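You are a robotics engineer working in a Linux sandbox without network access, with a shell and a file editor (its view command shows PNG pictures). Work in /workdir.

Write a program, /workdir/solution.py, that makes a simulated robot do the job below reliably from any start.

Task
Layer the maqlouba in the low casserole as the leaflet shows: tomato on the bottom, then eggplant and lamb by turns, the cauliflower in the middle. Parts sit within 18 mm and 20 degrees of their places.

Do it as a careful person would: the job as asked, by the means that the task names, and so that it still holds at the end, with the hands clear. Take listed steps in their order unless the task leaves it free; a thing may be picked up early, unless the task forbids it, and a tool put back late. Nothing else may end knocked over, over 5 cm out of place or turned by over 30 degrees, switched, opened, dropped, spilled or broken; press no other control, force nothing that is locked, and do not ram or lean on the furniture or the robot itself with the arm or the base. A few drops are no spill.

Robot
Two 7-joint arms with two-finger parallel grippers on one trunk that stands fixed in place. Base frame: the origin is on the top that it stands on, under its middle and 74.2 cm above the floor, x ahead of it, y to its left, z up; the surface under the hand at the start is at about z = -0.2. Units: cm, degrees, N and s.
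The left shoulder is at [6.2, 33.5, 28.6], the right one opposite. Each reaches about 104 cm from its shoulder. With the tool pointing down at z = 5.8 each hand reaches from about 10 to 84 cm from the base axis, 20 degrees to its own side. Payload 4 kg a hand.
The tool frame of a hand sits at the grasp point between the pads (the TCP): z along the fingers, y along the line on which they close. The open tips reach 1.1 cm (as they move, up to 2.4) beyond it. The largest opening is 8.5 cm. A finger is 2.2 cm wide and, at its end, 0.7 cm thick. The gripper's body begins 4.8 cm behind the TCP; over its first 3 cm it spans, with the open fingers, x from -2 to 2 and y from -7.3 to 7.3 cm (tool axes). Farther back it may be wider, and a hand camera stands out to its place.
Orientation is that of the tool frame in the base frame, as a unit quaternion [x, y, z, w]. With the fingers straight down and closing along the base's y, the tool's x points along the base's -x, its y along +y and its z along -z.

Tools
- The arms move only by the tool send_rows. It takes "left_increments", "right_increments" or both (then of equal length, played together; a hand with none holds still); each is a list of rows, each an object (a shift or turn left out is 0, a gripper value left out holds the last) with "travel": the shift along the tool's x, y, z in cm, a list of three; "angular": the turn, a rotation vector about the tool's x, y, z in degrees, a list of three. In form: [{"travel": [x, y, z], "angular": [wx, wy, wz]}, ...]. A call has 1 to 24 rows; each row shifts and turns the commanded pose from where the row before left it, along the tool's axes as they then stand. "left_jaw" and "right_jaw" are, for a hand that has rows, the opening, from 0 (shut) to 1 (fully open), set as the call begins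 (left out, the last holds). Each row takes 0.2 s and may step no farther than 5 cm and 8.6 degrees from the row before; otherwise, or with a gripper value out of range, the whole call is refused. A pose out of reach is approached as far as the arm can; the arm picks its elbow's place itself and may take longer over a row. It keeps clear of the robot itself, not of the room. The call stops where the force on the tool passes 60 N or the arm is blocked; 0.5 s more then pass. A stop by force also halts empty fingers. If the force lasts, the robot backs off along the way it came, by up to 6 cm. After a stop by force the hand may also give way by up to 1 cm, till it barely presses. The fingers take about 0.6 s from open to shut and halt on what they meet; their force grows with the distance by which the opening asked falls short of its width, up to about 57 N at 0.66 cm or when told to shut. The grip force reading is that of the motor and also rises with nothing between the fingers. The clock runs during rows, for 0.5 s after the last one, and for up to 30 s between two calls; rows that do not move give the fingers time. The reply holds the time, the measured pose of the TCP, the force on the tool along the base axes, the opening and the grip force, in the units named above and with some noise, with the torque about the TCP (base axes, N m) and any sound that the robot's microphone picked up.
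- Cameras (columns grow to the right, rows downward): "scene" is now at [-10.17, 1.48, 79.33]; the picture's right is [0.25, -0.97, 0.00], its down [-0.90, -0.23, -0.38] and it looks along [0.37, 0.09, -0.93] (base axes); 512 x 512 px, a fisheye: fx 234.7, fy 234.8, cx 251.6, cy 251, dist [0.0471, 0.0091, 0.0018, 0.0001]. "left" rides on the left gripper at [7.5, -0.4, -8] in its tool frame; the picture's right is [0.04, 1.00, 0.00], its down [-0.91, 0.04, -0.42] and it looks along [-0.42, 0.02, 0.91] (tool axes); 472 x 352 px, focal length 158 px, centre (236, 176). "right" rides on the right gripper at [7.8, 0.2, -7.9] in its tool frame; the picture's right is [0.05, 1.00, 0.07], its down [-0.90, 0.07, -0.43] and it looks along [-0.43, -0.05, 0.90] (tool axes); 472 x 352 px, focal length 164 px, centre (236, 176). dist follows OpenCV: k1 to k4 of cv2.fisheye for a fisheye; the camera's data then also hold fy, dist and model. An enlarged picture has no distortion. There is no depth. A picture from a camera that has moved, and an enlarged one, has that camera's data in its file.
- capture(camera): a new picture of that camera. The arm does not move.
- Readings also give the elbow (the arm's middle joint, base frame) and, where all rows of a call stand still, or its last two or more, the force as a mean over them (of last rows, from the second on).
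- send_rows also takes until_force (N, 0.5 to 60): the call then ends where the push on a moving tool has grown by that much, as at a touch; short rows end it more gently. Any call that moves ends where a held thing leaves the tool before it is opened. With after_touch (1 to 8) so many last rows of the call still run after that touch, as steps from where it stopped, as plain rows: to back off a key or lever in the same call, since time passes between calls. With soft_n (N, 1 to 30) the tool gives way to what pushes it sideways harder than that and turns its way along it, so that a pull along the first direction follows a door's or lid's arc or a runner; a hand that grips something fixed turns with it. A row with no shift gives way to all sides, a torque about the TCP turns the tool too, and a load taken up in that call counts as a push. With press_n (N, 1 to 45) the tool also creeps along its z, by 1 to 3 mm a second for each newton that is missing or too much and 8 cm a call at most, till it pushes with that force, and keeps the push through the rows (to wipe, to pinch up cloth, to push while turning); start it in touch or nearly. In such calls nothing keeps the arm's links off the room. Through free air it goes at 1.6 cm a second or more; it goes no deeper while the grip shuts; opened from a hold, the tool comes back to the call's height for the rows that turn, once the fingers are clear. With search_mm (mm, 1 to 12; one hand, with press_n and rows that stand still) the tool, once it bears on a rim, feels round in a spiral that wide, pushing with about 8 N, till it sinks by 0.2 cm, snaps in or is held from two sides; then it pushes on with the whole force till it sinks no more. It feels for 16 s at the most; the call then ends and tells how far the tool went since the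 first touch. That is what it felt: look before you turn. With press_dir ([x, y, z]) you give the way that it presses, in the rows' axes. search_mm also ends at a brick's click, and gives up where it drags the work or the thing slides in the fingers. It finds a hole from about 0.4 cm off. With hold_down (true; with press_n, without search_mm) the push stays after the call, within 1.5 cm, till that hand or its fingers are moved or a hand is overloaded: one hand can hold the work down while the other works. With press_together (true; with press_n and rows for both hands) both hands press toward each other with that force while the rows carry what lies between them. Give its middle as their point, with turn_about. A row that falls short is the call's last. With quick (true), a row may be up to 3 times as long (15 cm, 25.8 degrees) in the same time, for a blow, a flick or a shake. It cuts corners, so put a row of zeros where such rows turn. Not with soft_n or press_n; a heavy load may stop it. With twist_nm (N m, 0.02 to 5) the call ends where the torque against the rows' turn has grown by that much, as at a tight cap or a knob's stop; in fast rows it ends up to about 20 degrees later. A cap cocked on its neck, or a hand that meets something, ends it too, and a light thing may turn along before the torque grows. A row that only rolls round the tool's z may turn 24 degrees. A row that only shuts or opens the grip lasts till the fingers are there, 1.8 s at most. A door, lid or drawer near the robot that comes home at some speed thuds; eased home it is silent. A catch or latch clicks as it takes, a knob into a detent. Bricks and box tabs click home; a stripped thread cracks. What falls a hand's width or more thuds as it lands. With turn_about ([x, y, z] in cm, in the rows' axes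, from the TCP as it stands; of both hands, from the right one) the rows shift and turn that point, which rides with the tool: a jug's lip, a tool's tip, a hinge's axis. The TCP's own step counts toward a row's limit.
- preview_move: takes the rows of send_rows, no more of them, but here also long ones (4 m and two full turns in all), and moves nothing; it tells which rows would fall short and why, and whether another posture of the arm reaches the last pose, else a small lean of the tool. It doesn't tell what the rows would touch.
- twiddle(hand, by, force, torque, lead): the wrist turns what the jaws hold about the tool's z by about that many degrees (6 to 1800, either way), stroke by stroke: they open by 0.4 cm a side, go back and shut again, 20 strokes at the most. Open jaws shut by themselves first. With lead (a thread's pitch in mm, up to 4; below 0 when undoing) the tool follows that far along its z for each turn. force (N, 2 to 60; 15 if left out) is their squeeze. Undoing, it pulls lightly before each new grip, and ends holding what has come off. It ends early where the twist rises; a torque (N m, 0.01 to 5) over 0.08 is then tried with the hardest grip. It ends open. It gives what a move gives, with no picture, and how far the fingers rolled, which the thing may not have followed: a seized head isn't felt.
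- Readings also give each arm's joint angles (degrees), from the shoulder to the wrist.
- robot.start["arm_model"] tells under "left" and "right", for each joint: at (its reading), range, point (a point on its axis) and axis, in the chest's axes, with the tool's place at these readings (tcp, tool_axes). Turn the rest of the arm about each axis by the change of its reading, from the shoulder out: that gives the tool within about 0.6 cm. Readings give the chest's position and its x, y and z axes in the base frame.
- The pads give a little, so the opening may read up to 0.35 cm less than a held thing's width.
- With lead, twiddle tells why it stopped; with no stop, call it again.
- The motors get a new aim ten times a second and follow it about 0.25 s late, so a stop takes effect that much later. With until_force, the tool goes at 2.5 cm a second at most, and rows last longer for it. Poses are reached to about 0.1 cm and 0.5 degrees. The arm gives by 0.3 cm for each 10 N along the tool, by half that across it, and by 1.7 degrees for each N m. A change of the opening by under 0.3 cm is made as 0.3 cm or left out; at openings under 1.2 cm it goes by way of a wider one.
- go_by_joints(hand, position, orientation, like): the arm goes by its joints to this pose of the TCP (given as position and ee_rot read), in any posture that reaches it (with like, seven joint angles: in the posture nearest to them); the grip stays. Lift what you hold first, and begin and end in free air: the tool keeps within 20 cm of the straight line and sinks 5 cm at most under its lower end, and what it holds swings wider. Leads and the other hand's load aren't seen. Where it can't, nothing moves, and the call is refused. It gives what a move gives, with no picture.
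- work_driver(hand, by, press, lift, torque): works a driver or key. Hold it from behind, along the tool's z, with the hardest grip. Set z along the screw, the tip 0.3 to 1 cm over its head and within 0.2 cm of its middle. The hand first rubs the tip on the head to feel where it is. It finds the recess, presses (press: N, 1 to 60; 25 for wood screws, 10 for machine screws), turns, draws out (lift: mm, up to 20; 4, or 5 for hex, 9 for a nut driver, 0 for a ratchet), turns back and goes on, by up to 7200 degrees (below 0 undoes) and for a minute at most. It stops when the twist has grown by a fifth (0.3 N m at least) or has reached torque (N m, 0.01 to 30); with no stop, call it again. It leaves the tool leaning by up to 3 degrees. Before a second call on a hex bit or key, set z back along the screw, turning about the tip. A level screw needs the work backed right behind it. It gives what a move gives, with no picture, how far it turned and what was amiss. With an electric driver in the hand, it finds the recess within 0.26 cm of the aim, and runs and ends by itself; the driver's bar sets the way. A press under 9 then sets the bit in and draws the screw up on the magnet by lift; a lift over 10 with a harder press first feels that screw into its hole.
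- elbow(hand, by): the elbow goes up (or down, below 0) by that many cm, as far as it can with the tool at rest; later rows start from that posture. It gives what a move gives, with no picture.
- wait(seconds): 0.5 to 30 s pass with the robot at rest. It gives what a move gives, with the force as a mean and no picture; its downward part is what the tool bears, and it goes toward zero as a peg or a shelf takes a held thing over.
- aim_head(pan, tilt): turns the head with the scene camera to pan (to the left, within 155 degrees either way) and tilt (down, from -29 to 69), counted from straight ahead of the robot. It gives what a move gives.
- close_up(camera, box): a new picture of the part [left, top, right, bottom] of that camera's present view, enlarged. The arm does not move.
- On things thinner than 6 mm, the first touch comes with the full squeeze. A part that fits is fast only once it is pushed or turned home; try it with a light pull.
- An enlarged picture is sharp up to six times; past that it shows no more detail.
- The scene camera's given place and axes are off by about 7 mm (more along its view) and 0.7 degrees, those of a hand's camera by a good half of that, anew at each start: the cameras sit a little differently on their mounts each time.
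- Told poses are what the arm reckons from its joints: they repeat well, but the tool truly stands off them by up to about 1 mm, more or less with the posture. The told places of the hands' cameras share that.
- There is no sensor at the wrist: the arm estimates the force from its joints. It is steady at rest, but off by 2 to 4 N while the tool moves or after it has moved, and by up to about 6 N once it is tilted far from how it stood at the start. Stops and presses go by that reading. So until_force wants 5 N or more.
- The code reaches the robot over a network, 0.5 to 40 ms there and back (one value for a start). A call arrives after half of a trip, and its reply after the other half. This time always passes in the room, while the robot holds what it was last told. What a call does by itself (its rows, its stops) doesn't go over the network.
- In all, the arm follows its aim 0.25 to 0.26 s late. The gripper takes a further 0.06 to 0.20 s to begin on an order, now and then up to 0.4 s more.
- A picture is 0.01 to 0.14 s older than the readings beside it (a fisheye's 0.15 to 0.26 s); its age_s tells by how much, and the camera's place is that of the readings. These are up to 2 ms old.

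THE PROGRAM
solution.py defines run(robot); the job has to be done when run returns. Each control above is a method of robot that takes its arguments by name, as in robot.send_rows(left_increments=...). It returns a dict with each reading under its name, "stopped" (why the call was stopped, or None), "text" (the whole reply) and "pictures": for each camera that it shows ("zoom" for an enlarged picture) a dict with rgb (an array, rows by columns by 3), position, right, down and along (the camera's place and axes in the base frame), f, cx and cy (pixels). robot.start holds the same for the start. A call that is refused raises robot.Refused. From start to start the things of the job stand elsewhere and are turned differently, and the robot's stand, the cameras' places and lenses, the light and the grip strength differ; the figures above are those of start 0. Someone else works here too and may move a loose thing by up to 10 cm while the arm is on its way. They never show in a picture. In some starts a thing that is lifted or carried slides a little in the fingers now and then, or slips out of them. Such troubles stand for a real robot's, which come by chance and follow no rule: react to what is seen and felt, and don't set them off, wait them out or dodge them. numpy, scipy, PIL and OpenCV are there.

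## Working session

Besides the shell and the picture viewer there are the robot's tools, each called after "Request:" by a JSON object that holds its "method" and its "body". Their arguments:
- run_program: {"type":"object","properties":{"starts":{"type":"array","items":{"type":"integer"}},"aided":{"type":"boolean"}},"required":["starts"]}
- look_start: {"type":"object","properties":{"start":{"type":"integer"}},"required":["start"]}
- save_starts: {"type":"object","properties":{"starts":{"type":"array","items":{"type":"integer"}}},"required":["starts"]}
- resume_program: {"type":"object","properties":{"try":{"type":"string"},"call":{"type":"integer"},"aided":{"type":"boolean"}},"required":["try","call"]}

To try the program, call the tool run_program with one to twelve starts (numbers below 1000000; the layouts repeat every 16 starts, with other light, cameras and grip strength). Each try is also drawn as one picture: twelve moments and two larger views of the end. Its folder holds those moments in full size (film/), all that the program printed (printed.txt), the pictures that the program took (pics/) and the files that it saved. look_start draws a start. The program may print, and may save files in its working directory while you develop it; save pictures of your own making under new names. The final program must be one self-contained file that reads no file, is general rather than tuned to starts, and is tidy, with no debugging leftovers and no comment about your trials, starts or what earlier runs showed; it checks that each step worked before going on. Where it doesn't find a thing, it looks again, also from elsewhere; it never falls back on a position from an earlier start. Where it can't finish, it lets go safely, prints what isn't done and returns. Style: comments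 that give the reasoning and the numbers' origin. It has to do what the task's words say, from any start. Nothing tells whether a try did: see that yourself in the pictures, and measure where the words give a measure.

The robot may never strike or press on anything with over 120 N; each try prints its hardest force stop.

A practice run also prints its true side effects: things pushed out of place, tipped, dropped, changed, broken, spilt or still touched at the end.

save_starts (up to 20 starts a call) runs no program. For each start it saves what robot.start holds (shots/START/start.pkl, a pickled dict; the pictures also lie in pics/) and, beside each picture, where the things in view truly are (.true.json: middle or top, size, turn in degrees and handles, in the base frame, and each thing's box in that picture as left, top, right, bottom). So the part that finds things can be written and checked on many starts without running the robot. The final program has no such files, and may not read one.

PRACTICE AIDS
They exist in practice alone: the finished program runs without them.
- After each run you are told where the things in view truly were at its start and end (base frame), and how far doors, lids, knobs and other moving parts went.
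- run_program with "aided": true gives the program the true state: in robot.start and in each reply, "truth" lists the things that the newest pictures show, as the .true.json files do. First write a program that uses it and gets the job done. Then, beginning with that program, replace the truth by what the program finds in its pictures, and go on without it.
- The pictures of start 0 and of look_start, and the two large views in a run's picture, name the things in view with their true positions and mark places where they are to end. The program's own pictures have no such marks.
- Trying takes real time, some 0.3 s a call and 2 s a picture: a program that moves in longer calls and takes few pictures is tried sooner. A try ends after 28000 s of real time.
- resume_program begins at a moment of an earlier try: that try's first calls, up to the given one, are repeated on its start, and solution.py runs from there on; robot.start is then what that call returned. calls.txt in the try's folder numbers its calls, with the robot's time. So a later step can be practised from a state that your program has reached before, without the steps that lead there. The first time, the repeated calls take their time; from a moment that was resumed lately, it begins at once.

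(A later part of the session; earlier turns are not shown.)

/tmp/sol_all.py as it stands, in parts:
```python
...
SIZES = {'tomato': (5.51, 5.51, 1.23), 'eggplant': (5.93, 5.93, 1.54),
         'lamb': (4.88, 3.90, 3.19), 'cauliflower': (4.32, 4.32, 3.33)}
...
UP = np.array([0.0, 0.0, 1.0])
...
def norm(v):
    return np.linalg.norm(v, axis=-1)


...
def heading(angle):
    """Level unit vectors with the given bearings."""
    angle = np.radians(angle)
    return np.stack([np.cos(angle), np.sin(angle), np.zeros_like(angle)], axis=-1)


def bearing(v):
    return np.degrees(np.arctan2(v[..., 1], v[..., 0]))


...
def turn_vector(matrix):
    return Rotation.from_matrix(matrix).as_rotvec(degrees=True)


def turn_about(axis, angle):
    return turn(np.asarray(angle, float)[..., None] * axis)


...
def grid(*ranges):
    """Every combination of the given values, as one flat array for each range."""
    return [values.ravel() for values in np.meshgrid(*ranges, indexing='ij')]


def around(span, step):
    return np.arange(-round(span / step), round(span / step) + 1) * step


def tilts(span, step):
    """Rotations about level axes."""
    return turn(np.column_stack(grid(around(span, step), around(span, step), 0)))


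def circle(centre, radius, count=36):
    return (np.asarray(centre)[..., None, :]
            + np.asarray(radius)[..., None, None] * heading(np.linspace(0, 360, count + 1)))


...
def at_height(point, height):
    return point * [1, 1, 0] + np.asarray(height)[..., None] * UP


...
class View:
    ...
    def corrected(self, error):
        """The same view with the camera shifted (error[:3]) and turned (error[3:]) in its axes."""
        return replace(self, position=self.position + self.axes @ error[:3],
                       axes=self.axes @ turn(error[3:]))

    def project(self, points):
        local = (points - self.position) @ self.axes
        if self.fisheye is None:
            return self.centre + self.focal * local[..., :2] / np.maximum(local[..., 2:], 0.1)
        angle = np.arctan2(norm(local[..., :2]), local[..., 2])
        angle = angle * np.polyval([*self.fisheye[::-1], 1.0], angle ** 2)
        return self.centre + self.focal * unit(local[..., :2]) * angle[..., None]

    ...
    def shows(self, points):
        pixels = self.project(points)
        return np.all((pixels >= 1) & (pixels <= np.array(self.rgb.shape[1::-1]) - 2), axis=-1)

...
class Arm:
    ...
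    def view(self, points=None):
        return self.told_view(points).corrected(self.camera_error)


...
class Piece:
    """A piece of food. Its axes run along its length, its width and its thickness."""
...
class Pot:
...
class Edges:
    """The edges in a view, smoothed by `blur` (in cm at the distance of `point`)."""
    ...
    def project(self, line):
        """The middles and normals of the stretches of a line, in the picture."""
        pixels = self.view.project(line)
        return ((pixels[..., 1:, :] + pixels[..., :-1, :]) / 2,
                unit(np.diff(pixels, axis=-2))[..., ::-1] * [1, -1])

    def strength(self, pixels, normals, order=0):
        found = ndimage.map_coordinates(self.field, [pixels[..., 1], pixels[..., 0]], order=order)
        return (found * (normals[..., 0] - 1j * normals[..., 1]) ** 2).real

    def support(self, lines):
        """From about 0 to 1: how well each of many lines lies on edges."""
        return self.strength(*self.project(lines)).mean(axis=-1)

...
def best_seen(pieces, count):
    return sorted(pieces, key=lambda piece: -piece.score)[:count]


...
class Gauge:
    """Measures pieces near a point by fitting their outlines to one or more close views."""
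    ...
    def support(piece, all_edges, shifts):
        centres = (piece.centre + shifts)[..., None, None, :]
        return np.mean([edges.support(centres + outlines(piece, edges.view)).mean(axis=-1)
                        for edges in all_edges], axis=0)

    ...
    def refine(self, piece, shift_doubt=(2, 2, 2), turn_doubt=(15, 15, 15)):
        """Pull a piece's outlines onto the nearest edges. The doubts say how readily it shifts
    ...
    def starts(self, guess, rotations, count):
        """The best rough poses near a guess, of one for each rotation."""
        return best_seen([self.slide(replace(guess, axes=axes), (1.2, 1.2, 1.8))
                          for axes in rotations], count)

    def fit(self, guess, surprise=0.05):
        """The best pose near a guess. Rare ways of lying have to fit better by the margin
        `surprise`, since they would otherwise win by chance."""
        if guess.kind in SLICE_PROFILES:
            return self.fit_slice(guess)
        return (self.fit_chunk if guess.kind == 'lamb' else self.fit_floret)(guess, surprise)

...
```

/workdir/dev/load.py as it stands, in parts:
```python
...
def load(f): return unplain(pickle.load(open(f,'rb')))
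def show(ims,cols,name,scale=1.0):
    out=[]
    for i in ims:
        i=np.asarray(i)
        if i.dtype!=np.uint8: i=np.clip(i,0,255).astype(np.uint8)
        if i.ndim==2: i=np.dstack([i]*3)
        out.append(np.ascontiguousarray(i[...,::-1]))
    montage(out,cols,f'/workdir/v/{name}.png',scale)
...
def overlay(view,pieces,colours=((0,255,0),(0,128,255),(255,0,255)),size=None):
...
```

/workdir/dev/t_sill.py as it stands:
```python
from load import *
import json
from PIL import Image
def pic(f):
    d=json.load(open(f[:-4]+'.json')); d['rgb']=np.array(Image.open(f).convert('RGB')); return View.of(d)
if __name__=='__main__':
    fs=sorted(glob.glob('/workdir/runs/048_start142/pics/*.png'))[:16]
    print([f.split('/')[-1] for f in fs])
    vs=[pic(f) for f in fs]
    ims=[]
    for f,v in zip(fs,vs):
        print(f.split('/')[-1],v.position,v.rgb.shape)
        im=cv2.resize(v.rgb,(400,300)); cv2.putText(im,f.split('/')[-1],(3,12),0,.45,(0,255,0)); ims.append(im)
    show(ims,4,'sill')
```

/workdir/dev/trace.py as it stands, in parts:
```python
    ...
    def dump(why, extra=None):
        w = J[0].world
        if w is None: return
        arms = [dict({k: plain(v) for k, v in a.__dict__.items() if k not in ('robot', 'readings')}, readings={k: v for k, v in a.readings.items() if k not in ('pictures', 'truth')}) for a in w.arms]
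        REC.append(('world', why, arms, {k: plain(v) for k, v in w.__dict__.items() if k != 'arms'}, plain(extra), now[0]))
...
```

View /workdir/v/sill.png

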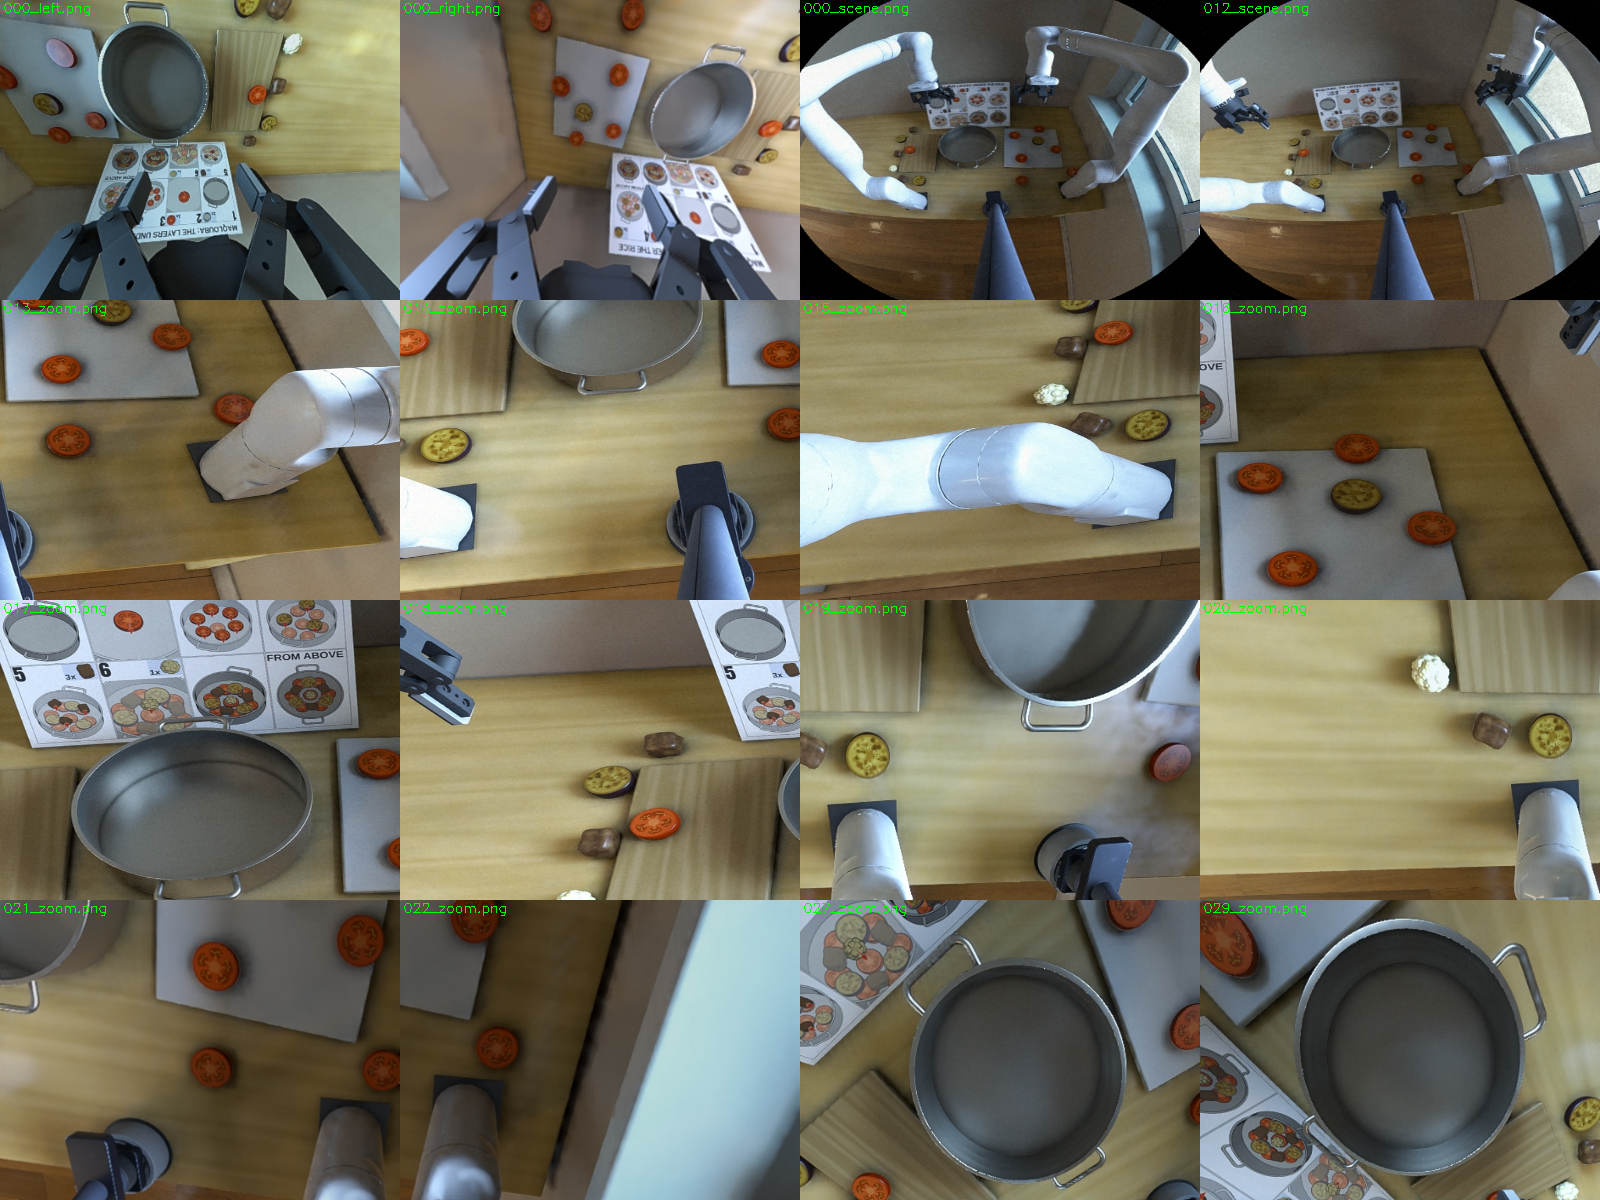

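```bash
cd /workdir/dev && cat > t_sill2.py <<'E'
from t_sill import *
P='/workdir/runs/048_start142/pics/'
vs=[pic(P+n+'.png') for n in ('022_zoom','012_scene','000_right','013_zoom')]
Es=[Edges(v,np.array([25,-45,20.]),0.15) for v in vs]
ang,y,z=grid(np.arange(-10,6,.5),np.arange(-56,-38,.25),np.arange(-1,40,.5))
t=np.arange(-12,22,1.5)
lines=np.stack([25+0*y,y,z],-1)[:,None]+t[:,None]*heading(ang)[:,None]
S=[]
for e in Es:
    st=e.strength(*e.project(lines)); vis=e.view.shows((lines[:,1:]+lines[:,:-1])/2)
    S.append(st.sum(1)/np.maximum(vis.sum(1),5))
S=np.array(S); s=S.mean(0)
got=[]
for i in np.argsort(-s)[:4000]:
    if all(abs(y[i]-y[j])+abs(z[i]-z[j])>2 for j in got):
        got.append(i); print(ang[i],y[i],z[i],S[:,i])
        if len(got)>6: break
ims=[]
for v in vs:
    im=cv2.resize(v.rgb,None,fx=1.5,fy=1.5)
    for k,i in enumerate(got[:4]):
        for q in v.project(lines[i]): cv2.circle(im,(int(q[0]*1.5),int(q[1]*1.5)),1,((255,0,0),(0,255,0),(0,0,255),(255,255,0))[k],-1)
    ims.append(im)
show(ims,2,'sill')
E
python t_sill2.py
```

```text
-3.5 -52.0 14.5 [0.79 0.65 0.01 0.86]
-3.0 -43.75 6.5 [0.18 0.64 0.88 0.59]
-3.5 -47.75 23.5 [0.91 0.92 0.02 0.44]
-3.5 -47.5 20.5 [ 0.76  0.68 -0.    0.83]
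-3.0 -42.75 8.0 [0.18 0.64 0.82 0.58]
-3.0 -41.5 10.5 [0.07 0.66 0.65 0.74]
-3.5 -39.75 31.0 [0.69 0.5  0.21 0.68]
```

View /workdir/v/sill.png

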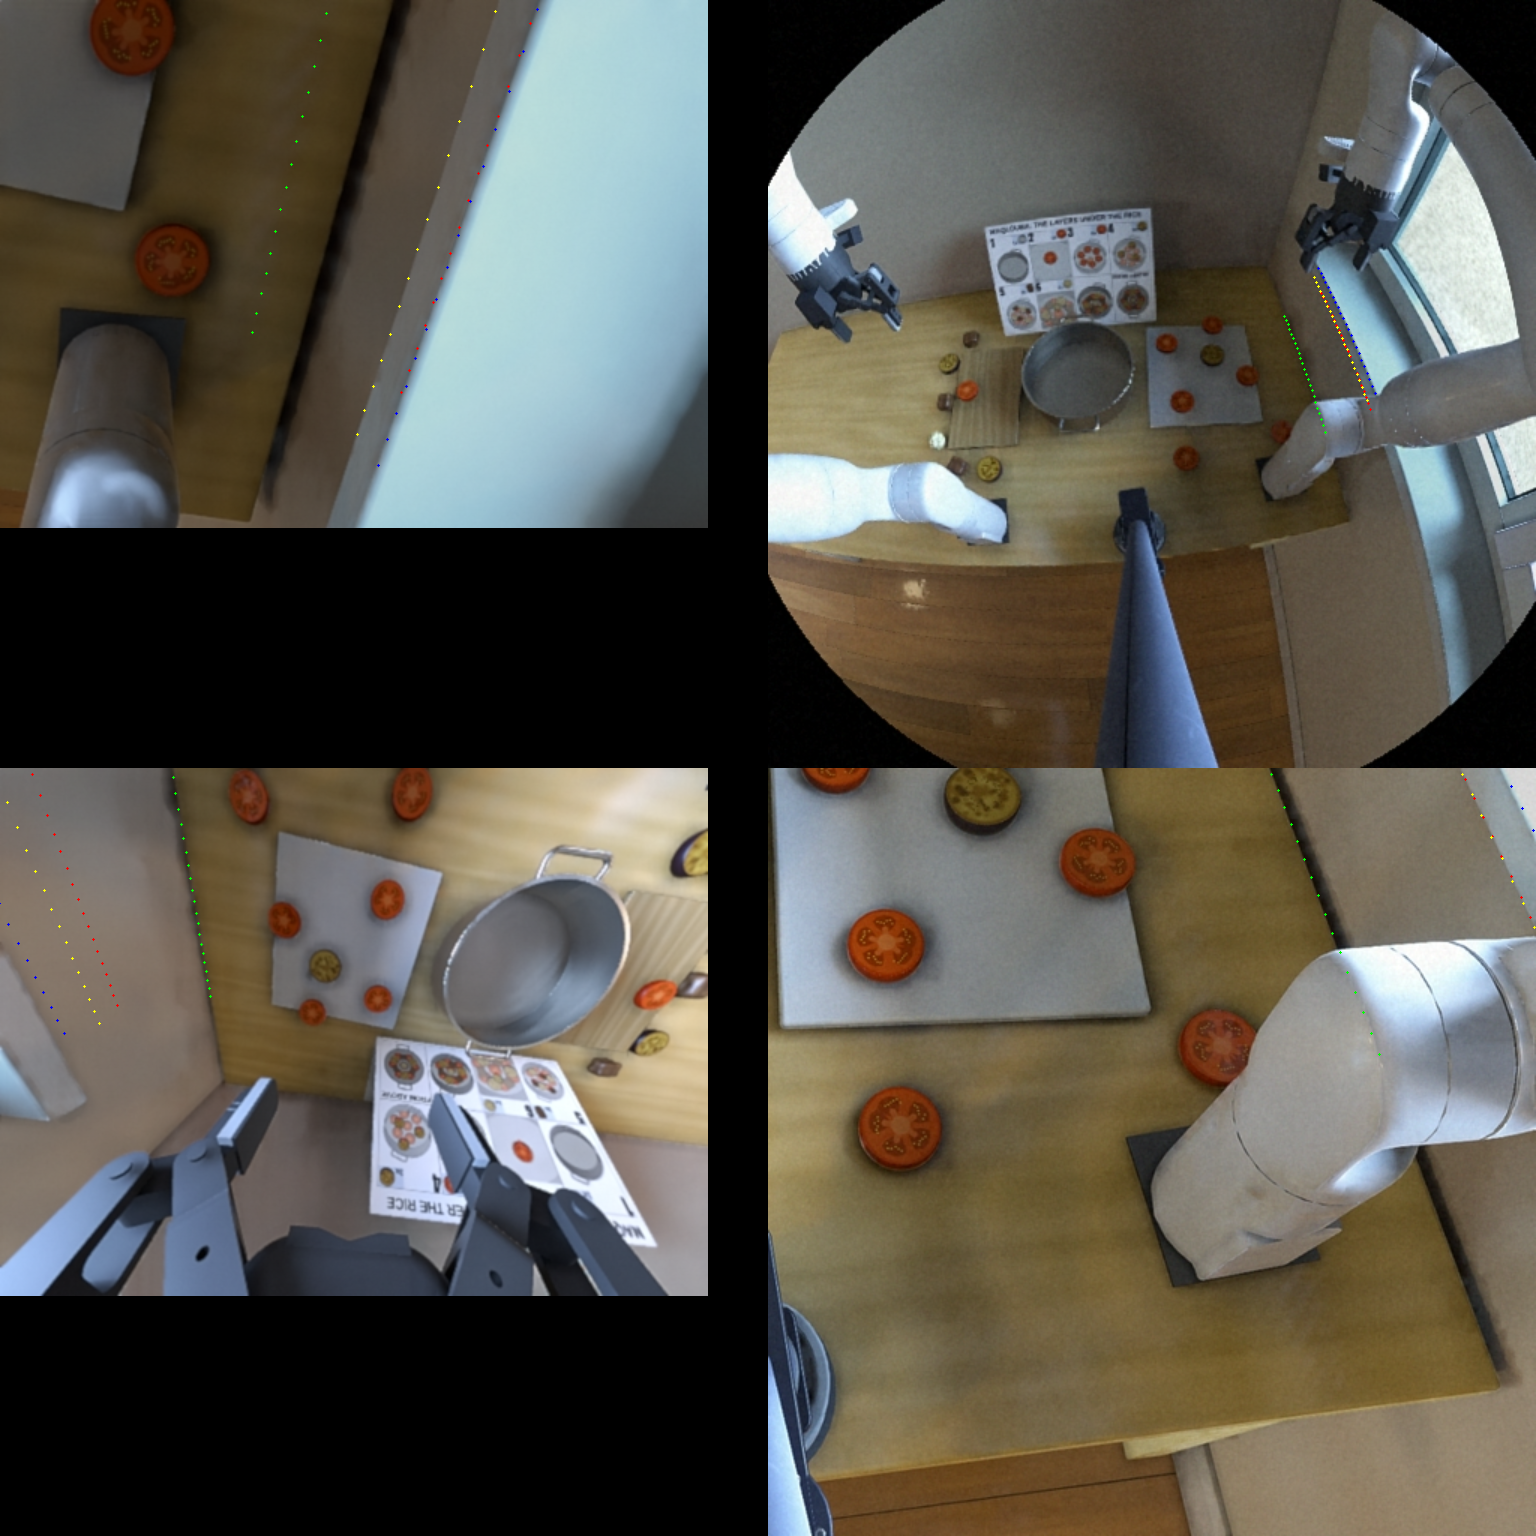

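```bash
cd /workdir/dev && ls ../shots | wc -l; ls ../shots/2000 ../shots/2000/pics; python - <<'E'
import json
d=json.load(open('/workdir/shots/2000/pics/000_scene.true.json')); print(str(d)[:900])
E
cat > t_sill3.py <<'E'
from t_sill import *
out={}
for s in sorted(os.listdir('/workdir/shots'),key=lambda s:(int(s)%16,int(s))):
    P=f'/workdir/shots/{s}/pics/'
    v=pic(P+'000_scene.png')
    T=[t for f in glob.glob(P+'*.true.json') for t in (lambda d:d if isinstance(d,list) else d['things'])(json.load(open(f)))]
    pot=[t for t in T if 'casserole' in t['name']][0]
    lf=[t for t in T if 'leaflet' in t['name']]
    c=np.array(pot['centre'])
    e=Edges(v,np.array([25,-45,20.]),0.3)
    a0=[pot[k] for k in pot if k in('turn','yaw','turned')][0]+90
    ang,d=grid(a0+around(20,.5),np.arange(40,75,.25))
    t=np.arange(-45,15,2.)
    s_=0
    for z,dd,tt in ((23.7,0,np.arange(-90,15,3.)),(20.7,0,np.arange(-90,15,3.)),(0,0,np.arange(-35,30,2.))):
        lines=(at_height(c,c[2]-4.1+z)-(d+dd)[:,None]*heading(ang+90))[:,None]+tt[:,None]*heading(ang)[:,None]
        s_=s_+e.support(lines)/3
    i=np.argmax(s_); n=heading(ang[i]+90); w=c@n-d[i]
    food=[np.array(t['centre'])@n-w for t in T if any(k in t['name'] for k in SIZES)]
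    la=[lf[0][k] for k in lf[0] if k in('turn','yaw','turned')][0]+90-ang[i] if lf else np.nan
    out[int(s)]=(ang[i],w)
    print(int(s)%16,s,f'ang{ang[i]:.1f} pot{d[i]:.1f} s{s_[i]:.2f} shoulder {np.array([6.2,-33.5,0])@n-w:.1f} food {min(food):.1f} leaf{la:.1f}')
pickle.dump(out,open('sill.pkl','wb'))
E
python t_sill3.py | paste - - | cut -c1-150
```

```text
104
../shots/2000:
pics
start.pkl

../shots/2000/pics:
000_left.json
000_left.png
000_left.true.json
000_right.json
000_right.png
000_right.true.json
000_scene.json
000_scene.png
000_scene.true.json
{'time_s': 0.0, 'things': [{'name': 'low casserole', 'centre': [34.5, -5.5, 4.0], 'size': [24.7, 31.7, 8.4], 'yaw': -87.0, 'tilt': 0, 'foot_top_z': [-0.2, 8.2], 'box': [254, 226, 324, 300]}, {'name': 'tomato slice', 'centre': [59.4, -31.8, 0.4], 'size': [5.5, 5.5, 1.2], 'yaw': -49.0, 'tilt': 0, 'foot_top_z': [-0.2, 1.0], 'box': [339, 218, 351, 229]}, {'name': 'tomato slice', 'centre': [21.8, -42.0, 1.5], 'size': [5.5, 5.5, 1.2], 'yaw': 49.0, 'tilt': 0, 'foot_top_z': [0.9, 2.1], 'box': [374, 293, 389, 308]}, {'name': 'tomato slice', 'centre': [40.8, -44.1, 1.5], 'size': [5.5, 5.5, 1.2], 'yaw': -97.0, 'tilt': 0, 'foot_top_z': [0.9, 2.1], 'box': [372, 252, 385, 264]}, {'name': 'tomato slice', 'centre': [10.0, 2.0, 0.4], 'size': [5.5, 5.5, 1.2], 'yaw': -76.0, 'tilt': 0, 'foot_top_z': [-0.2, 1.0], 'box': [257, 322, 272, 337]}, {'name': 'tomato slice', 'centre': [28.9, -27.7, 1.5], 'size': [5.
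0 0 ang2.0 pot60.0 s0.47 shoulder 33.0 food 21.2 leaf1.0	0 16 ang2.0 pot61.8 s0.38 shoulder 34.8 food 23.0 leaf1.0
0 32 ang3.0 pot59.2 s0.47 shoulder 32.8 food 20.4 leafnan	0 2000 ang3.0 pot60.0 s0.41 shoulder 33.5 food 21.1 leafnan
0 2016 ang2.0 pot61.5 s0.45 shoulder 34.5 food 22.7 leaf1.0	0 2032 ang3.5 pot56.5 s0.58 shoulder 30.3 food 17.6 leafnan
0 2048 ang3.0 pot60.0 s0.47 shoulder 33.5 food 21.1 leafnan	0 2064 ang3.0 pot60.0 s0.45 shoulder 33.5 food 21.1 leaf0.0
1 1 ang5.5 pot58.5 s0.34 shoulder 56.1 food 11.6 leafnan	1 2001 ang4.5 pot58.8 s0.60 shoulder 55.8 food 11.6 leafnan
1 2017 ang4.5 pot62.5 s0.28 shoulder 59.5 food 15.4 leafnan	1 2033 ang3.5 pot59.0 s0.38 shoulder 55.4 food 11.6 leafnan
1 2049 ang3.5 pot56.2 s0.22 shoulder 52.7 food 8.9 leaf0.5	1 2065 ang3.0 pot62.8 s0.47 shoulder 58.9 food 15.3 leafnan
2 2 ang-2.5 pot62.2 s0.53 shoulder 37.4 food 19.4 leafnan	2 2002 ang-2.5 pot59.0 s0.23 shoulder 34.2 food 16.2 leaf1.5
2 2018 ang1.0 pot57.0 s0.52 shoulder 33.9 food 14.2 leafnan	2 2034 ang-1.0 pot59.5 s0.40 shoulder 35.4 food 16.7 leaf0.0
2 2050 ang0.0 pot56.2 s0.42 shoulder 32.7 food 13.5 leaf-1.0	2 2066 ang1.0 pot57.0 s0.38 shoulder 33.9 food 14.2 leafnan
3 3 ang6.0 pot60.2 s0.46 shoulder 34.3 food 12.2 leaf0.0	3 2003 ang5.0 pot61.8 s0.42 shoulder 35.3 food 13.4 leaf1.0
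3 2019 ang6.5 pot59.0 s0.48 shoulder 33.4 food 11.1 leaf-0.5	3 2035 ang6.0 pot59.0 s0.48 shoulder 33.1 food 11.0 leafnan
3 2051 ang4.5 pot62.0 s0.47 shoulder 35.2 food 13.5 leafnan	3 2067 ang5.0 pot61.5 s0.42 shoulder 35.0 food 13.2 leafnan
4 4 ang-1.5 pot61.5 s0.37 shoulder 44.0 food 17.9 leaf0.5	4 2004 ang-1.5 pot59.8 s0.52 shoulder 42.2 food 16.2 leaf0.5
4 2020 ang-2.0 pot59.5 s0.45 shoulder 41.8 food 15.9 leaf1.0	4 2036 ang-1.0 pot62.5 s0.43 shoulder 45.2 food 19.0 leaf0.0
4 2052 ang-0.5 pot56.0 s0.35 shoulder 38.9 food 12.5 leaf-0.5	4 2068 ang-0.5 pot58.5 s0.34 shoulder 41.4 food 15.0 leaf-0.5
5 5 ang-5.0 pot58.2 s0.41 shoulder 27.4 food 16.2 leaf-1.0	5 21 ang-7.0 pot62.5 s0.45 shoulder 30.8 food 20.4 leaf1.0
5 37 ang-6.0 pot60.2 s0.55 shoulder 28.9 food 18.2 leaf0.0	5 2005 ang-5.5 pot59.2 s0.50 shoulder 28.2 food 17.2 leaf-0.5
5 2021 ang-5.0 pot57.2 s0.52 shoulder 26.4 food 15.2 leaf-1.0	5 2037 ang-4.5 pot59.2 s0.41 shoulder 28.6 food 17.2 leaf-1.5
5 2053 ang-6.0 pot58.8 s0.39 shoulder 27.4 food 11.9 leafnan	5 2069 ang-7.0 pot61.8 s0.32 shoulder 30.0 food 19.6 leaf1.0
6 6 ang2.5 pot57.8 s0.56 shoulder 22.5 food 10.2 leafnan	6 2006 ang1.0 pot60.0 s0.31 shoulder 24.1 food 12.4 leaf7.0
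6 2022 ang2.0 pot60.0 s0.48 shoulder 24.5 food 12.5 leaf6.0	6 2038 ang2.0 pot60.5 s0.33 shoulder 25.0 food 13.0 leaf6.0
6 2054 ang3.5 pot61.5 s0.27 shoulder 26.8 food 14.0 leafnan	6 2070 ang1.5 pot60.2 s0.65 shoulder 24.5 food 12.7 leafnan
7 7 ang6.5 pot60.8 s0.36 shoulder 40.2 food 10.6 leaf0.5	7 2007 ang6.0 pot63.5 s0.33 shoulder 42.8 food 13.3 leaf1.0
7 2023 ang5.5 pot60.8 s0.50 shoulder 39.9 food 10.6 leaf1.5	7 2039 ang7.5 pot61.5 s0.52 shoulder 41.6 food 11.6 leaf-0.5
7 2055 ang7.0 pot61.2 s0.42 shoulder 41.0 food 11.2 leaf0.0	7 2071 ang7.5 pot59.2 s0.49 shoulder 39.3 food 9.3 leaf-0.5
8 8 ang6.0 pot64.2 s0.32 shoulder 37.7 food 14.4 leafnan	8 2008 ang7.5 pot62.0 s0.38 shoulder 36.3 food 12.3 leafnan
8 2024 ang7.0 pot62.0 s0.46 shoulder 36.1 food 12.3 leafnan	8 2040 ang6.5 pot60.8 s0.44 shoulder 34.5 food 11.0 leafnan
8 2056 ang7.0 pot62.0 s0.53 shoulder 36.1 food 12.3 leafnan	8 2072 ang7.5 pot60.2 s0.52 shoulder 34.6 food 10.5 leafnan
9 9 ang2.0 pot61.5 s0.26 shoulder 50.0 food 20.1 leaf-1.0	9 2009 ang0.0 pot64.0 s0.63 shoulder 51.7 food 22.7 leaf1.0
9 2025 ang1.0 pot59.2 s0.47 shoulder 47.3 food 17.9 leafnan	9 2041 ang0.5 pot64.0 s0.38 shoulder 51.9 food 22.7 leaf0.5
9 2057 ang1.5 pot59.0 s0.46 shoulder 47.3 food 17.6 leafnan	9 2073 ang2.5 pot59.5 s0.33 shoulder 48.2 food 18.0 leafnan
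10 10 ang47.5 pot63.8 s0.32 shoulder 85.0 food 18.5 leafnan	10 26 ang46.0 pot69.5 s0.32 shoulder 89.8 food 24.3 leaf-1.0
10 42 ang46.5 pot65.8 s0.41 shoulder 86.4 food 20.5 leafnan	10 2010 ang47.0 pot64.8 s0.38 shoulder 85.7 food 19.5 leaf-2.0
10 2026 ang44.0 pot63.0 s0.38 shoulder 82.1 food 17.9 leaf1.0	10 2042 ang46.5 pot60.2 s0.37 shoulder 80.9 food 15.0 leaf-1.5
10 2058 ang45.5 pot55.0 s0.43 shoulder 75.0 food 9.8 leaf-0.5	10 2074 ang47.5 pot59.0 s0.35 shoulder 80.2 food 13.7 leaf-2.5
10 500010 ang45.5 pot59.5 s0.31 shoulder 79.5 food 14.3 leaf-0.5	11 11 ang4.0 pot61.5 s0.29 shoulder 58.5 food 11.9 leafnan
11 2011 ang3.5 pot62.2 s0.41 shoulder 59.0 food 12.6 leafnan	11 2027 ang3.5 pot62.8 s0.36 shoulder 59.5 food 13.1 leaf0.5
11 2043 ang5.0 pot62.2 s0.31 shoulder 59.9 food 12.9 leaf-1.0	11 2059 ang4.0 pot64.0 s0.44 shoulder 61.0 food 14.4 leafnan
11 2075 ang5.0 pot60.2 s0.33 shoulder 57.9 food 10.9 leafnan	12 12 ang3.5 pot61.5 s0.45 shoulder 29.4 food 14.1 leafnan
12 2012 ang4.0 pot59.0 s0.46 shoulder 27.2 food 11.6 leaf3.0	12 2028 ang3.5 pot59.0 s0.49 shoulder 26.9 food 11.6 leaf3.5
12 2044 ang6.0 pot57.8 s0.45 shoulder 26.9 food 10.5 leaf1.0	12 2060 ang4.0 pot59.5 s0.55 shoulder 27.7 food 12.1 leafnan
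12 2076 ang5.0 pot59.8 s0.50 shoulder 28.4 food 12.4 leaf2.0	13 13 ang-2.0 pot62.5 s0.55 shoulder 43.2 food 17.7 leaf0.0
13 1005 ang-1.0 pot63.0 s0.39 shoulder 44.1 food 25.5 leaf-1.0	13 2013 ang-1.0 pot60.0 s0.45 shoulder 41.1 food 15.4 leaf-1.0
13 2029 ang-0.5 pot59.2 s0.44 shoulder 40.6 food 14.8 leaf-1.5	13 2045 ang-1.5 pot62.8 s0.35 shoulder 43.7 food 18.1 leaf-0.5
13 2061 ang-2.5 pot61.8 s0.57 shoulder 42.2 food 24.3 leaf0.5	13 2077 ang-1.5 pot62.8 s0.40 shoulder 43.7 food 18.1 leaf-0.5
14 14 ang-3.5 pot57.8 s0.41 shoulder 14.0 food 11.4 leaf0.5	14 2014 ang-3.0 pot57.5 s0.46 shoulder 14.0 food 11.4 leafnan
14 2030 ang-4.5 pot58.0 s0.56 shoulder 13.8 food 11.4 leaf1.5	14 2046 ang-4.0 pot57.8 s0.57 shoulder 13.8 food 11.3 leafnan
14 2062 ang-3.0 pot56.0 s0.45 shoulder 12.5 food 9.9 leaf0.0	14 2078 ang-3.0 pot58.8 s0.50 shoulder 15.3 food 12.6 leaf0.0
15 15 ang3.5 pot59.0 s0.31 shoulder 26.4 food 11.1 leaf-1.5	15 2015 ang1.5 pot60.0 s0.39 shoulder 26.4 food 12.1 leafnan
15 2031 ang2.0 pot60.0 s0.48 shoulder 26.7 food 12.1 leaf0.0	15 2047 ang2.5 pot61.0 s0.47 shoulder 27.9 food 13.1 leaf-0.5
15 2063 ang2.5 pot61.8 s0.50 shoulder 28.6 food 13.8 leaf-0.5	15 2079 ang1.0 pot62.0 s0.41 shoulder 28.2 food 14.1 leafnan
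```

```bash
cd /workdir && grep -v "jaws\|  near" runs/048_start144/log.txt | sed -E 's/ +/ /g; s/\[ /[/g; s/ \]/]/g; s/ ledge//' | awk '/inspect left eggp/{f=1} f' | cut -c1-210; grep -n "review" runs/048_start144/log.txt | head -9 | cut -c1-90
```

```text
540s inspect left eggp [43.57 31.74 1.9] 2 -> eggp [43.85 31.78 1.76] t25 s0.68 err [0.05 -0.02 0.06] T25
 grasp c0.56 w5.9 o7.7 lean3 dir-171 held[0.33 0. 1.65] j[-7. 23. -88.]
 hand d[-0.7 0.06 -0.] r[-0. -6. 0.] eggp [43.62 32.45 12.15] t20 s0.79 err [0.02 -0.15 0.25] T19 w-0.06 F1.0
 release c0.71 [31.18 -0.82 3.76] lean17 j[7. 55. -15.]
 hand d[-0.18 0.2 0.06] r[0. 0. -0.] eggp [30.71 0.12 12.34] t0 s0.70 err [0.01 -0.28 0.24] T1 w-0.06 F1.1
 release c0.06 [31.42 -0.97 3.76] lean17 j[7. 56. -15.]
 review 2 t0.1/77 t0.2/77 t0.2/73 t0.2/40 t0.2/69 t0.1/53 t0.2/81 e0.3/71 | eggp [31.06 0.24 2.35] t0 s0.71 err [-0.04 -0.06 0.05] T0
582s inspect left eggp [34.57 21.84 1.9] 2 -> eggp [34.3 21.81 1.87] t0 s0.71 err [0. 0.01 0.07] T0
 grasp c0.00 w5.9 o7.7 lean0 dir-140 held[-0. 0. 1.38] j[-0. 16. -28.]
 hand d[0.02 -0. -0.05] r[-0. 0. -0.] eggp [34.32 21.79 12.48] t0 s0.84 err [0.02 -0.11 0.08] T0 w-0.03 F0.3
 release c0.61 [41. -5.15 3.61] lean0 j[-0. 43. 30.]
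 hand d[-0.08 0.09 -0.05] r[-0. -0. 0.] eggp [40.9 -5.22 12.53] t0 s0.77 err [0.1 -0.12 0.13] T0 w-0.03 F1.0
 release c0.06 [41.08 -5.06 3.56] lean0 j[-0. 43. 45.]
 review 2 t0.1/77 t0.2/77 t0.2/48 t0.2/48 t0.2/78 t0.1/51 t0.2/48 e0.3/72 e0.1/64 | eggp [41.01 -5.09 2.37] t0 s0.64 err [0.01 0.01 0.07] T0
625s inspect left eggp [16.23 30.22 1.9] 2 -> eggp [16.28 30.37 0.58] t1 s0.73 err [-0.02 -0.03 0.08] T0
 grasp c1.67 w5.9 o7.7 lean37 dir-100 held[0.63 -0. 1.59] j[-1. 36. 0.]
 hand d[0.07 -0.17 -0.07] r[-0. -0. 0.] eggp [16.4 30.51 12.17] t0 s0.69 err [0.2 -0.09 0.07] T0 w-0.06 F1.4
 release c1.10 [31.9 -11.02 3.92] lean38 j[-46. 56. 44.]
 hand d[-0.09 -0.26 -0.08] r[-0. -1. 0.] eggp [31.35 -11.12 12.29] t1 s0.70 err [0.25 0.08 0.09] T1 w-0.06 F0.8
 release c0.21 [31.9 -11.02 3.92] lean38 j[-46. 56. 44.]
 review 2 t0.1/74 t0.2/45 t0.2/52 t0.2/50 t0.2/53 t0.1/54 t0.2/48 e0.3/72 e0.1/63 e0.4/64 | eggp [31.18 -11.27 2.33] t0 s0.64 err [-0.02 0.03 0.03] T0
667s inspect left lamb [24.48 17.58 2.67] 2 -> lamb [24.49 17.62 2.62] t0 s0.52 err [-0.01 0.02 0.02] T0
 grasp c1.80 w3.9 o5.7 lean15 dir-59 held[0.16 -0. 2.54] j[-29. 26. 27.]
 hand d[-0.06 -0.17 -0.05] r[0. 1. -0.] lamb [24.36 17.74 11.38] t1 s0.43 err [-0.04 -0.06 0.08] T2 w-0.10 F1.4
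 release c0.86 [37.68 -0.52 5.53] lean16 j[-5. 62. 14.]
 hand d[-0.37 0.24 0.07] r[0. 0. 0.] lamb [36.8 -0.14 11.42] t0 s0.41 err [-0.1 0.16 0.02] T2 w-0.10 F1.9
 release c0.66 [37.99 -0.75 5.49] lean16 j[-5. 63. 14.]
 review 2 t0.1/73 t0.2/46 t0.2/47 t0.2/27 t0.2/53 t0.1/48 t0.2/25 e0.3/74 e0.1/64 e0.3/63 l0.5/54 | lamb [37.23 -0.57 3.25] t0 s0.54 err [-0.07 -0.07 0.15] T0
720s inspect left lamb [18.77 15.38 2.66] 2 -> lamb [18.77 15.4 2.68] t0 s0.61 err [-0.03 -0. 0.08] T0
 grasp c0.56 w4.9 o6.7 lean22 dir170 held[0. 0. 1.63] j[19. 36. -12.]
 hand d[0.49 0.1 0.05] r[0. -0. -0.] lamb [18.6 14.99 12.07] t0 s0.19 err [0.4 0.19 0.17] T36 w-0.10 F1.8
 release c1.54 [27.82 -5.84 4.61] lean23 j[47. 31. -60.]
 hand d[0.08 -0.03 -0.13] r[-0. 0. -0.] lamb [28.32 -5.85 12.39] t0 s0.18 err [1.12 -0.05 0.39] T36 w-0.10 F1.3
 release c0.91 [27.82 -5.84 4.61] lean23 j[47. 31. -60.]
 review 2 t0.1/72 t0.3/30 t0.2/47 t0.2/50 e0.5/70 e0.1/68 e0.4/64 l0.5/47 l1.3/37! t0.1/48 t0.2/25 t0.2/27 | toma [34.13 1.62 0.97] t0 s0.27 err [0.03 0.02 0.07] T0
 locate_pot False Pot(rim=array([34.49, -5.49, 8.31]), scale=np.float64(0.997369691625081), far_handle=np.float64(3.0))
 review 3 t0.1/70 t0.3/26 t0.2/51 t0.2/22 t0.2/50 t0.2/22 e0.5/70 e0.1/68 e0.3/62 l0.5/47 l1.3/47! t0.1/48 | toma [28.29 -2.27 0.99] t0 s0.48 err [-0.21 -1.07 0.09] T0
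 grasp c6.90 w4.9 o5.8 lean24 dir-111 held[0.16 0. 2.4] j[-73. 21. -44.]
 hand d[-1.16 0.18 0.51] r[0. -2. -0.] lamb [26.55 -4.37 11.18] t29 s0.41 err [-0.15 0.03 -0.22] T22 w-0.10 F1.5
 release c6.20 [35.94 21.56 5.39] lean13 j[-2. 42. 3.]
 hand d[0.33 -0. -0.08] r[0. -1. 0.] lamb [34.63 21.72 11.21] t1 s0.53 err [-0.07 0.12 -0.09] T9 w-0.10 F1.7
 release c5.67 [35.55 21.66 5.42] lean12 j[-2. 40. 3.]
860s inspect left lamb [34.3 21.81 2.79] 2 -> lamb [34.53 21.71 2.68] t0 s0.53 err [0.03 -0.09 0.08] T0
 grasp c0.00 w3.9 o5.7 lean0 dir174 held[-0. -0. 1.39] j[-0. 18. -74.]
 hand d[-0.07 0.21 -0.03] r[0. 2. -0.] lamb [34.33 21.8 12.46] t2 s0.47 err [0.03 0. 0.06] T0 w-0.10 F2.8
 release c0.99 [28.66 -5.91 4.45] lean2 j[1. 38. -26.]
 hand d[-0.11 0.27 -0.03] r[-0. 1. -0.] lamb [28.18 -5.72 12.49] t1 s0.49 err [-0.02 -0.02 0.09] T2 w-0.10 F2.5
 release c0.22 [28.94 -6.02 4.42] lean2 j[2. 39. -25.]
 review 2 t0.1/73 t0.5/28 t0.2/51 t0.2/46 t0.2/22 e0.5/68 e0.2/66 e0.4/59 l0.5/49 l0.3/51 t0.1/48 t0.2/22 | toma [34.16 1.61 0.97] t0 s0.22 err [0.06 0.01 0.07] T0
913s inspect left lamb [29.28 34.13 1.39] 2 -> lamb [29.25 34.13 1.37] t0 s0.60 err [0.05 0.03 -0.03] T0
 grasp c0.32 w3.9 o5.7 lean15 dir-136 held[0. 0. 1.65] j[21. 25. -16.]
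 hand d[-0.05 0.09 0.03] r[-0. 1. 0.] lamb [29.14 34.1 12.2] t1 s0.48 err [-0.06 0. 0.] T2 w-0.10 F1.8
 release c1.91 [38. -9.97 4.7] lean16 j[-20. 52. 64.]
 hand d[-0.37 -0.2 0.04] r[-0. 2. 0.] lamb [37.21 -10.35 12.27] t2 s0.31 err [0.21 0.05 0.07] T5 w-0.13 F1.4
 release c1.50 [38.4 -10.31 5.03] lean8 j[-11. 50. 75.]
 review 2 t0.1/67 t0.2/28 t0.2/22 t0.2/31 e0.5/69 e0.2/63 e0.4/64 l0.5/42 l0.2/52 l0.2/44 t0.5/28 t0.1/48 t0.2/22 | toma [34.16 1.61 0.97] t0 s0.22 err [0.06 0.01 0.07] T0
963s inspect left caul [41.77 15.24 1.9] 2 -> caul [42.28 14.97 2.84] t0 s0.48 err [-0.02 0.07 0.14] T0
 grasp c0.00 w4.3 o6.1 lean0 dir-170 held[-0. 0. 1.01] j[-0. 29. -54.]
 hand d[0.26 0.06 -0.] r[-0. -0. 0.] caul [42.27 14.7 12.8] t0 s0.24 err [0.37 -0.2 0.1] T0 w-0.10 F1.0
 release c0.73 [34.49 -5.49 4.18] lean0 j[-0. 39. -69.]
 hand d[0.16 -0.06 -0.] r[0. 0. -0.] caul [34.46 -5.66 12.8] t0 s0.21 err [0.46 -0.16 0.2] T0 w-0.10 F0.3
 release c0.23 [34.49 -5.49 4.18] lean0 j[-0. 39. -69.]
 review 2 t0.2/54 t0.2/27 t0.2/28 t0.2/22 e0.5/69 e0.2/66 e0.4/60 l0.5/53 l0.2/46 l0.2/45 t0.2/24 c0.5/68 t0.5/28 t0.1/48 | toma [28.29 -2.27 0.99] t0 s0.48 err [-0.21 -1.07 0.09] T0
cpu {'__init__': 4, 'follow': 1, 'take_stock': 2, 'calibrate': 4, 'refine': 17, 'inspect': 48, 'plan_release': 6, 'plan_grasp': 12, 'find_in_hand': 5, 'recognise': 32} 115 real 788
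16:  review 2 t0.0/83  | toma [34.5  -5.46  0.93] t0 s0.83 ledge err [-0.    0.04  0.03] T
30:  review 2 t0.1/85 t0.3/73  | toma [28.45 -9.39  0.97] t1 s0.73 err [-0.05  0.01  0.07]
39:  review 2 t0.1/83 t0.2/81 t0.2/76  | toma [40.84 -8.67  0.98] t0 s0.76 err [ 0.04 -0.0
48:  review 2 t0.1/83 t0.3/75 t0.2/79 t0.1/84  | toma [34.12  1.57  0.96] t0 s0.84 ledge e
58:  review 2 t0.1/83 t0.3/74 t0.2/80 t0.2/84 t0.1/73  | toma [ 34.79 -12.33   0.97] t1 s0
69:  review 2 t0.1/85 t0.2/75 t0.2/80 t0.2/85 t0.2/79 t0.1/79  | toma [28.22 -2.26  0.99] 
78:  review 2 t0.1/81 t0.2/82 t0.2/77 t0.2/89 t0.2/77 t0.1/81 t0.2/85  | toma [40.47 -1.69
87:  review 2 t0.1/77 t0.2/77 t0.2/73 t0.2/40 t0.2/69 t0.1/53 t0.2/81 e0.3/71  | eggp [31.
97:  review 2 t0.1/77 t0.2/77 t0.2/48 t0.2/48 t0.2/78 t0.1/51 t0.2/48 e0.3/72 e0.1/64  | e
```

```bash
cd /workdir/dev && grep calibrate ../runs/048_start144/log.txt; sed -n '408,472p' ../runs/047_start144/calls.txt | awk '{printf "%s:%s:%s ", $1,$2,substr($4,1,4)}'; echo; cat > t_144.py <<'E'
from t_sill import *
import re
l=[l for l in open('/workdir/runs/048_start144/log.txt') if l.startswith('calibrate left')][0]
E=np.array(l[l.rindex('[')+1:l.rindex(']')].split(),float)
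P='/workdir/runs/047_start144/pics/'
V=lambda n: pic(P+f'{n}_zoom.png').corrected(E)
pot=Pot(np.array([34.49,-5.49,8.31]),.997,3.)
g=Gauge([V(n) for n in (479,481,484,486)],np.array([24.5,17.6,2.6]))
p=g.fit(Piece('lamb',.997,np.array([24.5,17.6,2.6])));print(p.centre,p.tilt,p.score,bearing(p.axes[:,0]))
ims=[overlay(V(490),[p])]
for n in (510,512):
    v=V(n); c=v.position+v.axes[:,2]*12.5
    G=Gauge([v],c)
    rel=V(490).axes
    best=[]
    for d in (11,12,13,14):
        c=v.position+v.axes[:,2]*d
        best+=[G.refine(G.refine(s)) for s in G.starts(replace(p,centre=c),[t@v.axes@V(510).axes.T@p.axes for t in tilts(30,10)],3)]
    b=best_seen(best,3)
    for q in b: print(n,q.centre,round(q.tilt),round(q.score,2),round(bearing(q.axes[:,0])),'cam',v.position)
    ims.append(overlay(v,b[:1]))
for ns in ((521,524),(561,563),(599,601),(633,635)):
    vs=[V(n) for n in ns]; G=Gauge(vs,pot.floor+2*UP)
    q=G.fit(Piece('lamb',.997,np.array([38,-.4,2.5])),.12); print(ns,q.centre,round(q.tilt),round(q.score,2),round(bearing(q.axes[:,0])))
    ims.append(overlay(vs[0],[q]))
vs=[V(n) for n in (521,524,561,563,599,601,633,635)]; G=Gauge(vs,pot.floor+2*UP)
q=G.refine(G.fit(Piece('lamb',.997,np.array([38,-.4,2.5])),.12)); print(q.centre,q.tilt,q.score,bearing(q.axes[:,0]),[norm(turn_vector(q.axes.T@turn_about(UP,a))) for a in (153,-27)])
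show(ims,4,'sill',.8)
E
python t_144.py
```

```text
calibrate left Pot(rim=array([34.51, -5.53,  8.32]), scale=np.float64(0.9983051487660601), far_handle=np.float64(3.0)) [ 0.13  0.09 -0.47  0.28 -0.28  0.02]
calibrate right Pot(rim=array([34.49, -5.49,  8.31]), scale=np.float64(0.997369691625081), far_handle=np.float64(3.0)) [ 0.05 -0.08  0.18  0.33 -0.12  0.11]
cpu {'__init__': 4, 'follow': 1, 'take_stock': 2, 'calibrate': 4, 'refine': 17, 'inspect': 48, 'plan_release': 6, 'plan_grasp': 12, 'find_in_hand': 5, 'recognise': 32} 115 real 788
408:689.4:send 409:690.4:wait 410:691.4:send 411:692.3:send 412:693.3:wait 413:694.2:send 414:695.1:send 415:696.1:wait 416:697.0:send 417:698.0:send 418:699.0:wait 419:699.9:send 420:700.8:send 421:701.8:wait 422:703.1:send 423:704.2:send 424:704.2:clos 425:705.4:wait 426:706.4:wait 427:707.4:wait 428:708.4:wait 429:709.4:wait 430:710.6:send 431:712.8:send 432:712.8:clos 433:715.3:send 434:715.4:clos 435:729.8:send 436:729.8:clos 437:735.0:send 438:735.0:clos 439:768.7:send 440:769.6:send 441:769.6:clos 442:774.2:send 443:775.1:send 444:776.2:send 445:777.1:send 446:778.1:wait 447:779.1:send 448:780.0:send 449:781.0:wait 450:781.9:send 451:782.8:send 452:783.8:wait 453:784.8:send 454:785.7:send 455:786.7:wait 456:787.6:send 457:788.5:send 458:789.5:wait 459:790.8:send 460:792.0:send 461:792.0:clos 462:795.5:send 463:795.5:clos 464:795.6:capt 465:796.4:send 466:797.5:send 467:801.1:send 468:802.6:send 469:803.5:send 470:805.0:send 471:807.6:send 472:807.6:clos 
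[24.35 17.85  2.71] 0.07493327370412571 0.5493224635174286 -147.9906755587029
510 [24.13 18.04 11.08] 33 0.42 -142 cam [33.59 23.   19.98]
510 [23.48 17.63  8.87] 52 0.33 -150 cam [33.59 23.   19.98]
510 [25.48 18.37 12.42] 18 0.28 -145 cam [33.59 23.   19.98]
512 [36.99 -0.48 11.35] 6 0.62 154 cam [46.18 -6.01 19.69]
512 [36.51 -0.33 10.12] 34 0.52 156 cam [46.18 -6.01 19.69]
512 [36.94 -0.54 11.33] 4 0.52 157 cam [46.18 -6.01 19.69]
(521, 524) [38.2  -0.47  2.62] 0 0.37 175
(561, 563) [38.06 -0.43  2.7 ] 24 0.43 169
(599, 601) [38.13 -0.42  2.76] 0 0.39 163
(633, 635) [38.02 -0.34  2.41] 23 0.51 167
[38.07 -0.43  2.59] 11.696986037013874 0.3932791860752606 165.55509500168648 [np.float64(17.194083580641326), np.float64(167.44173871654237)]
```

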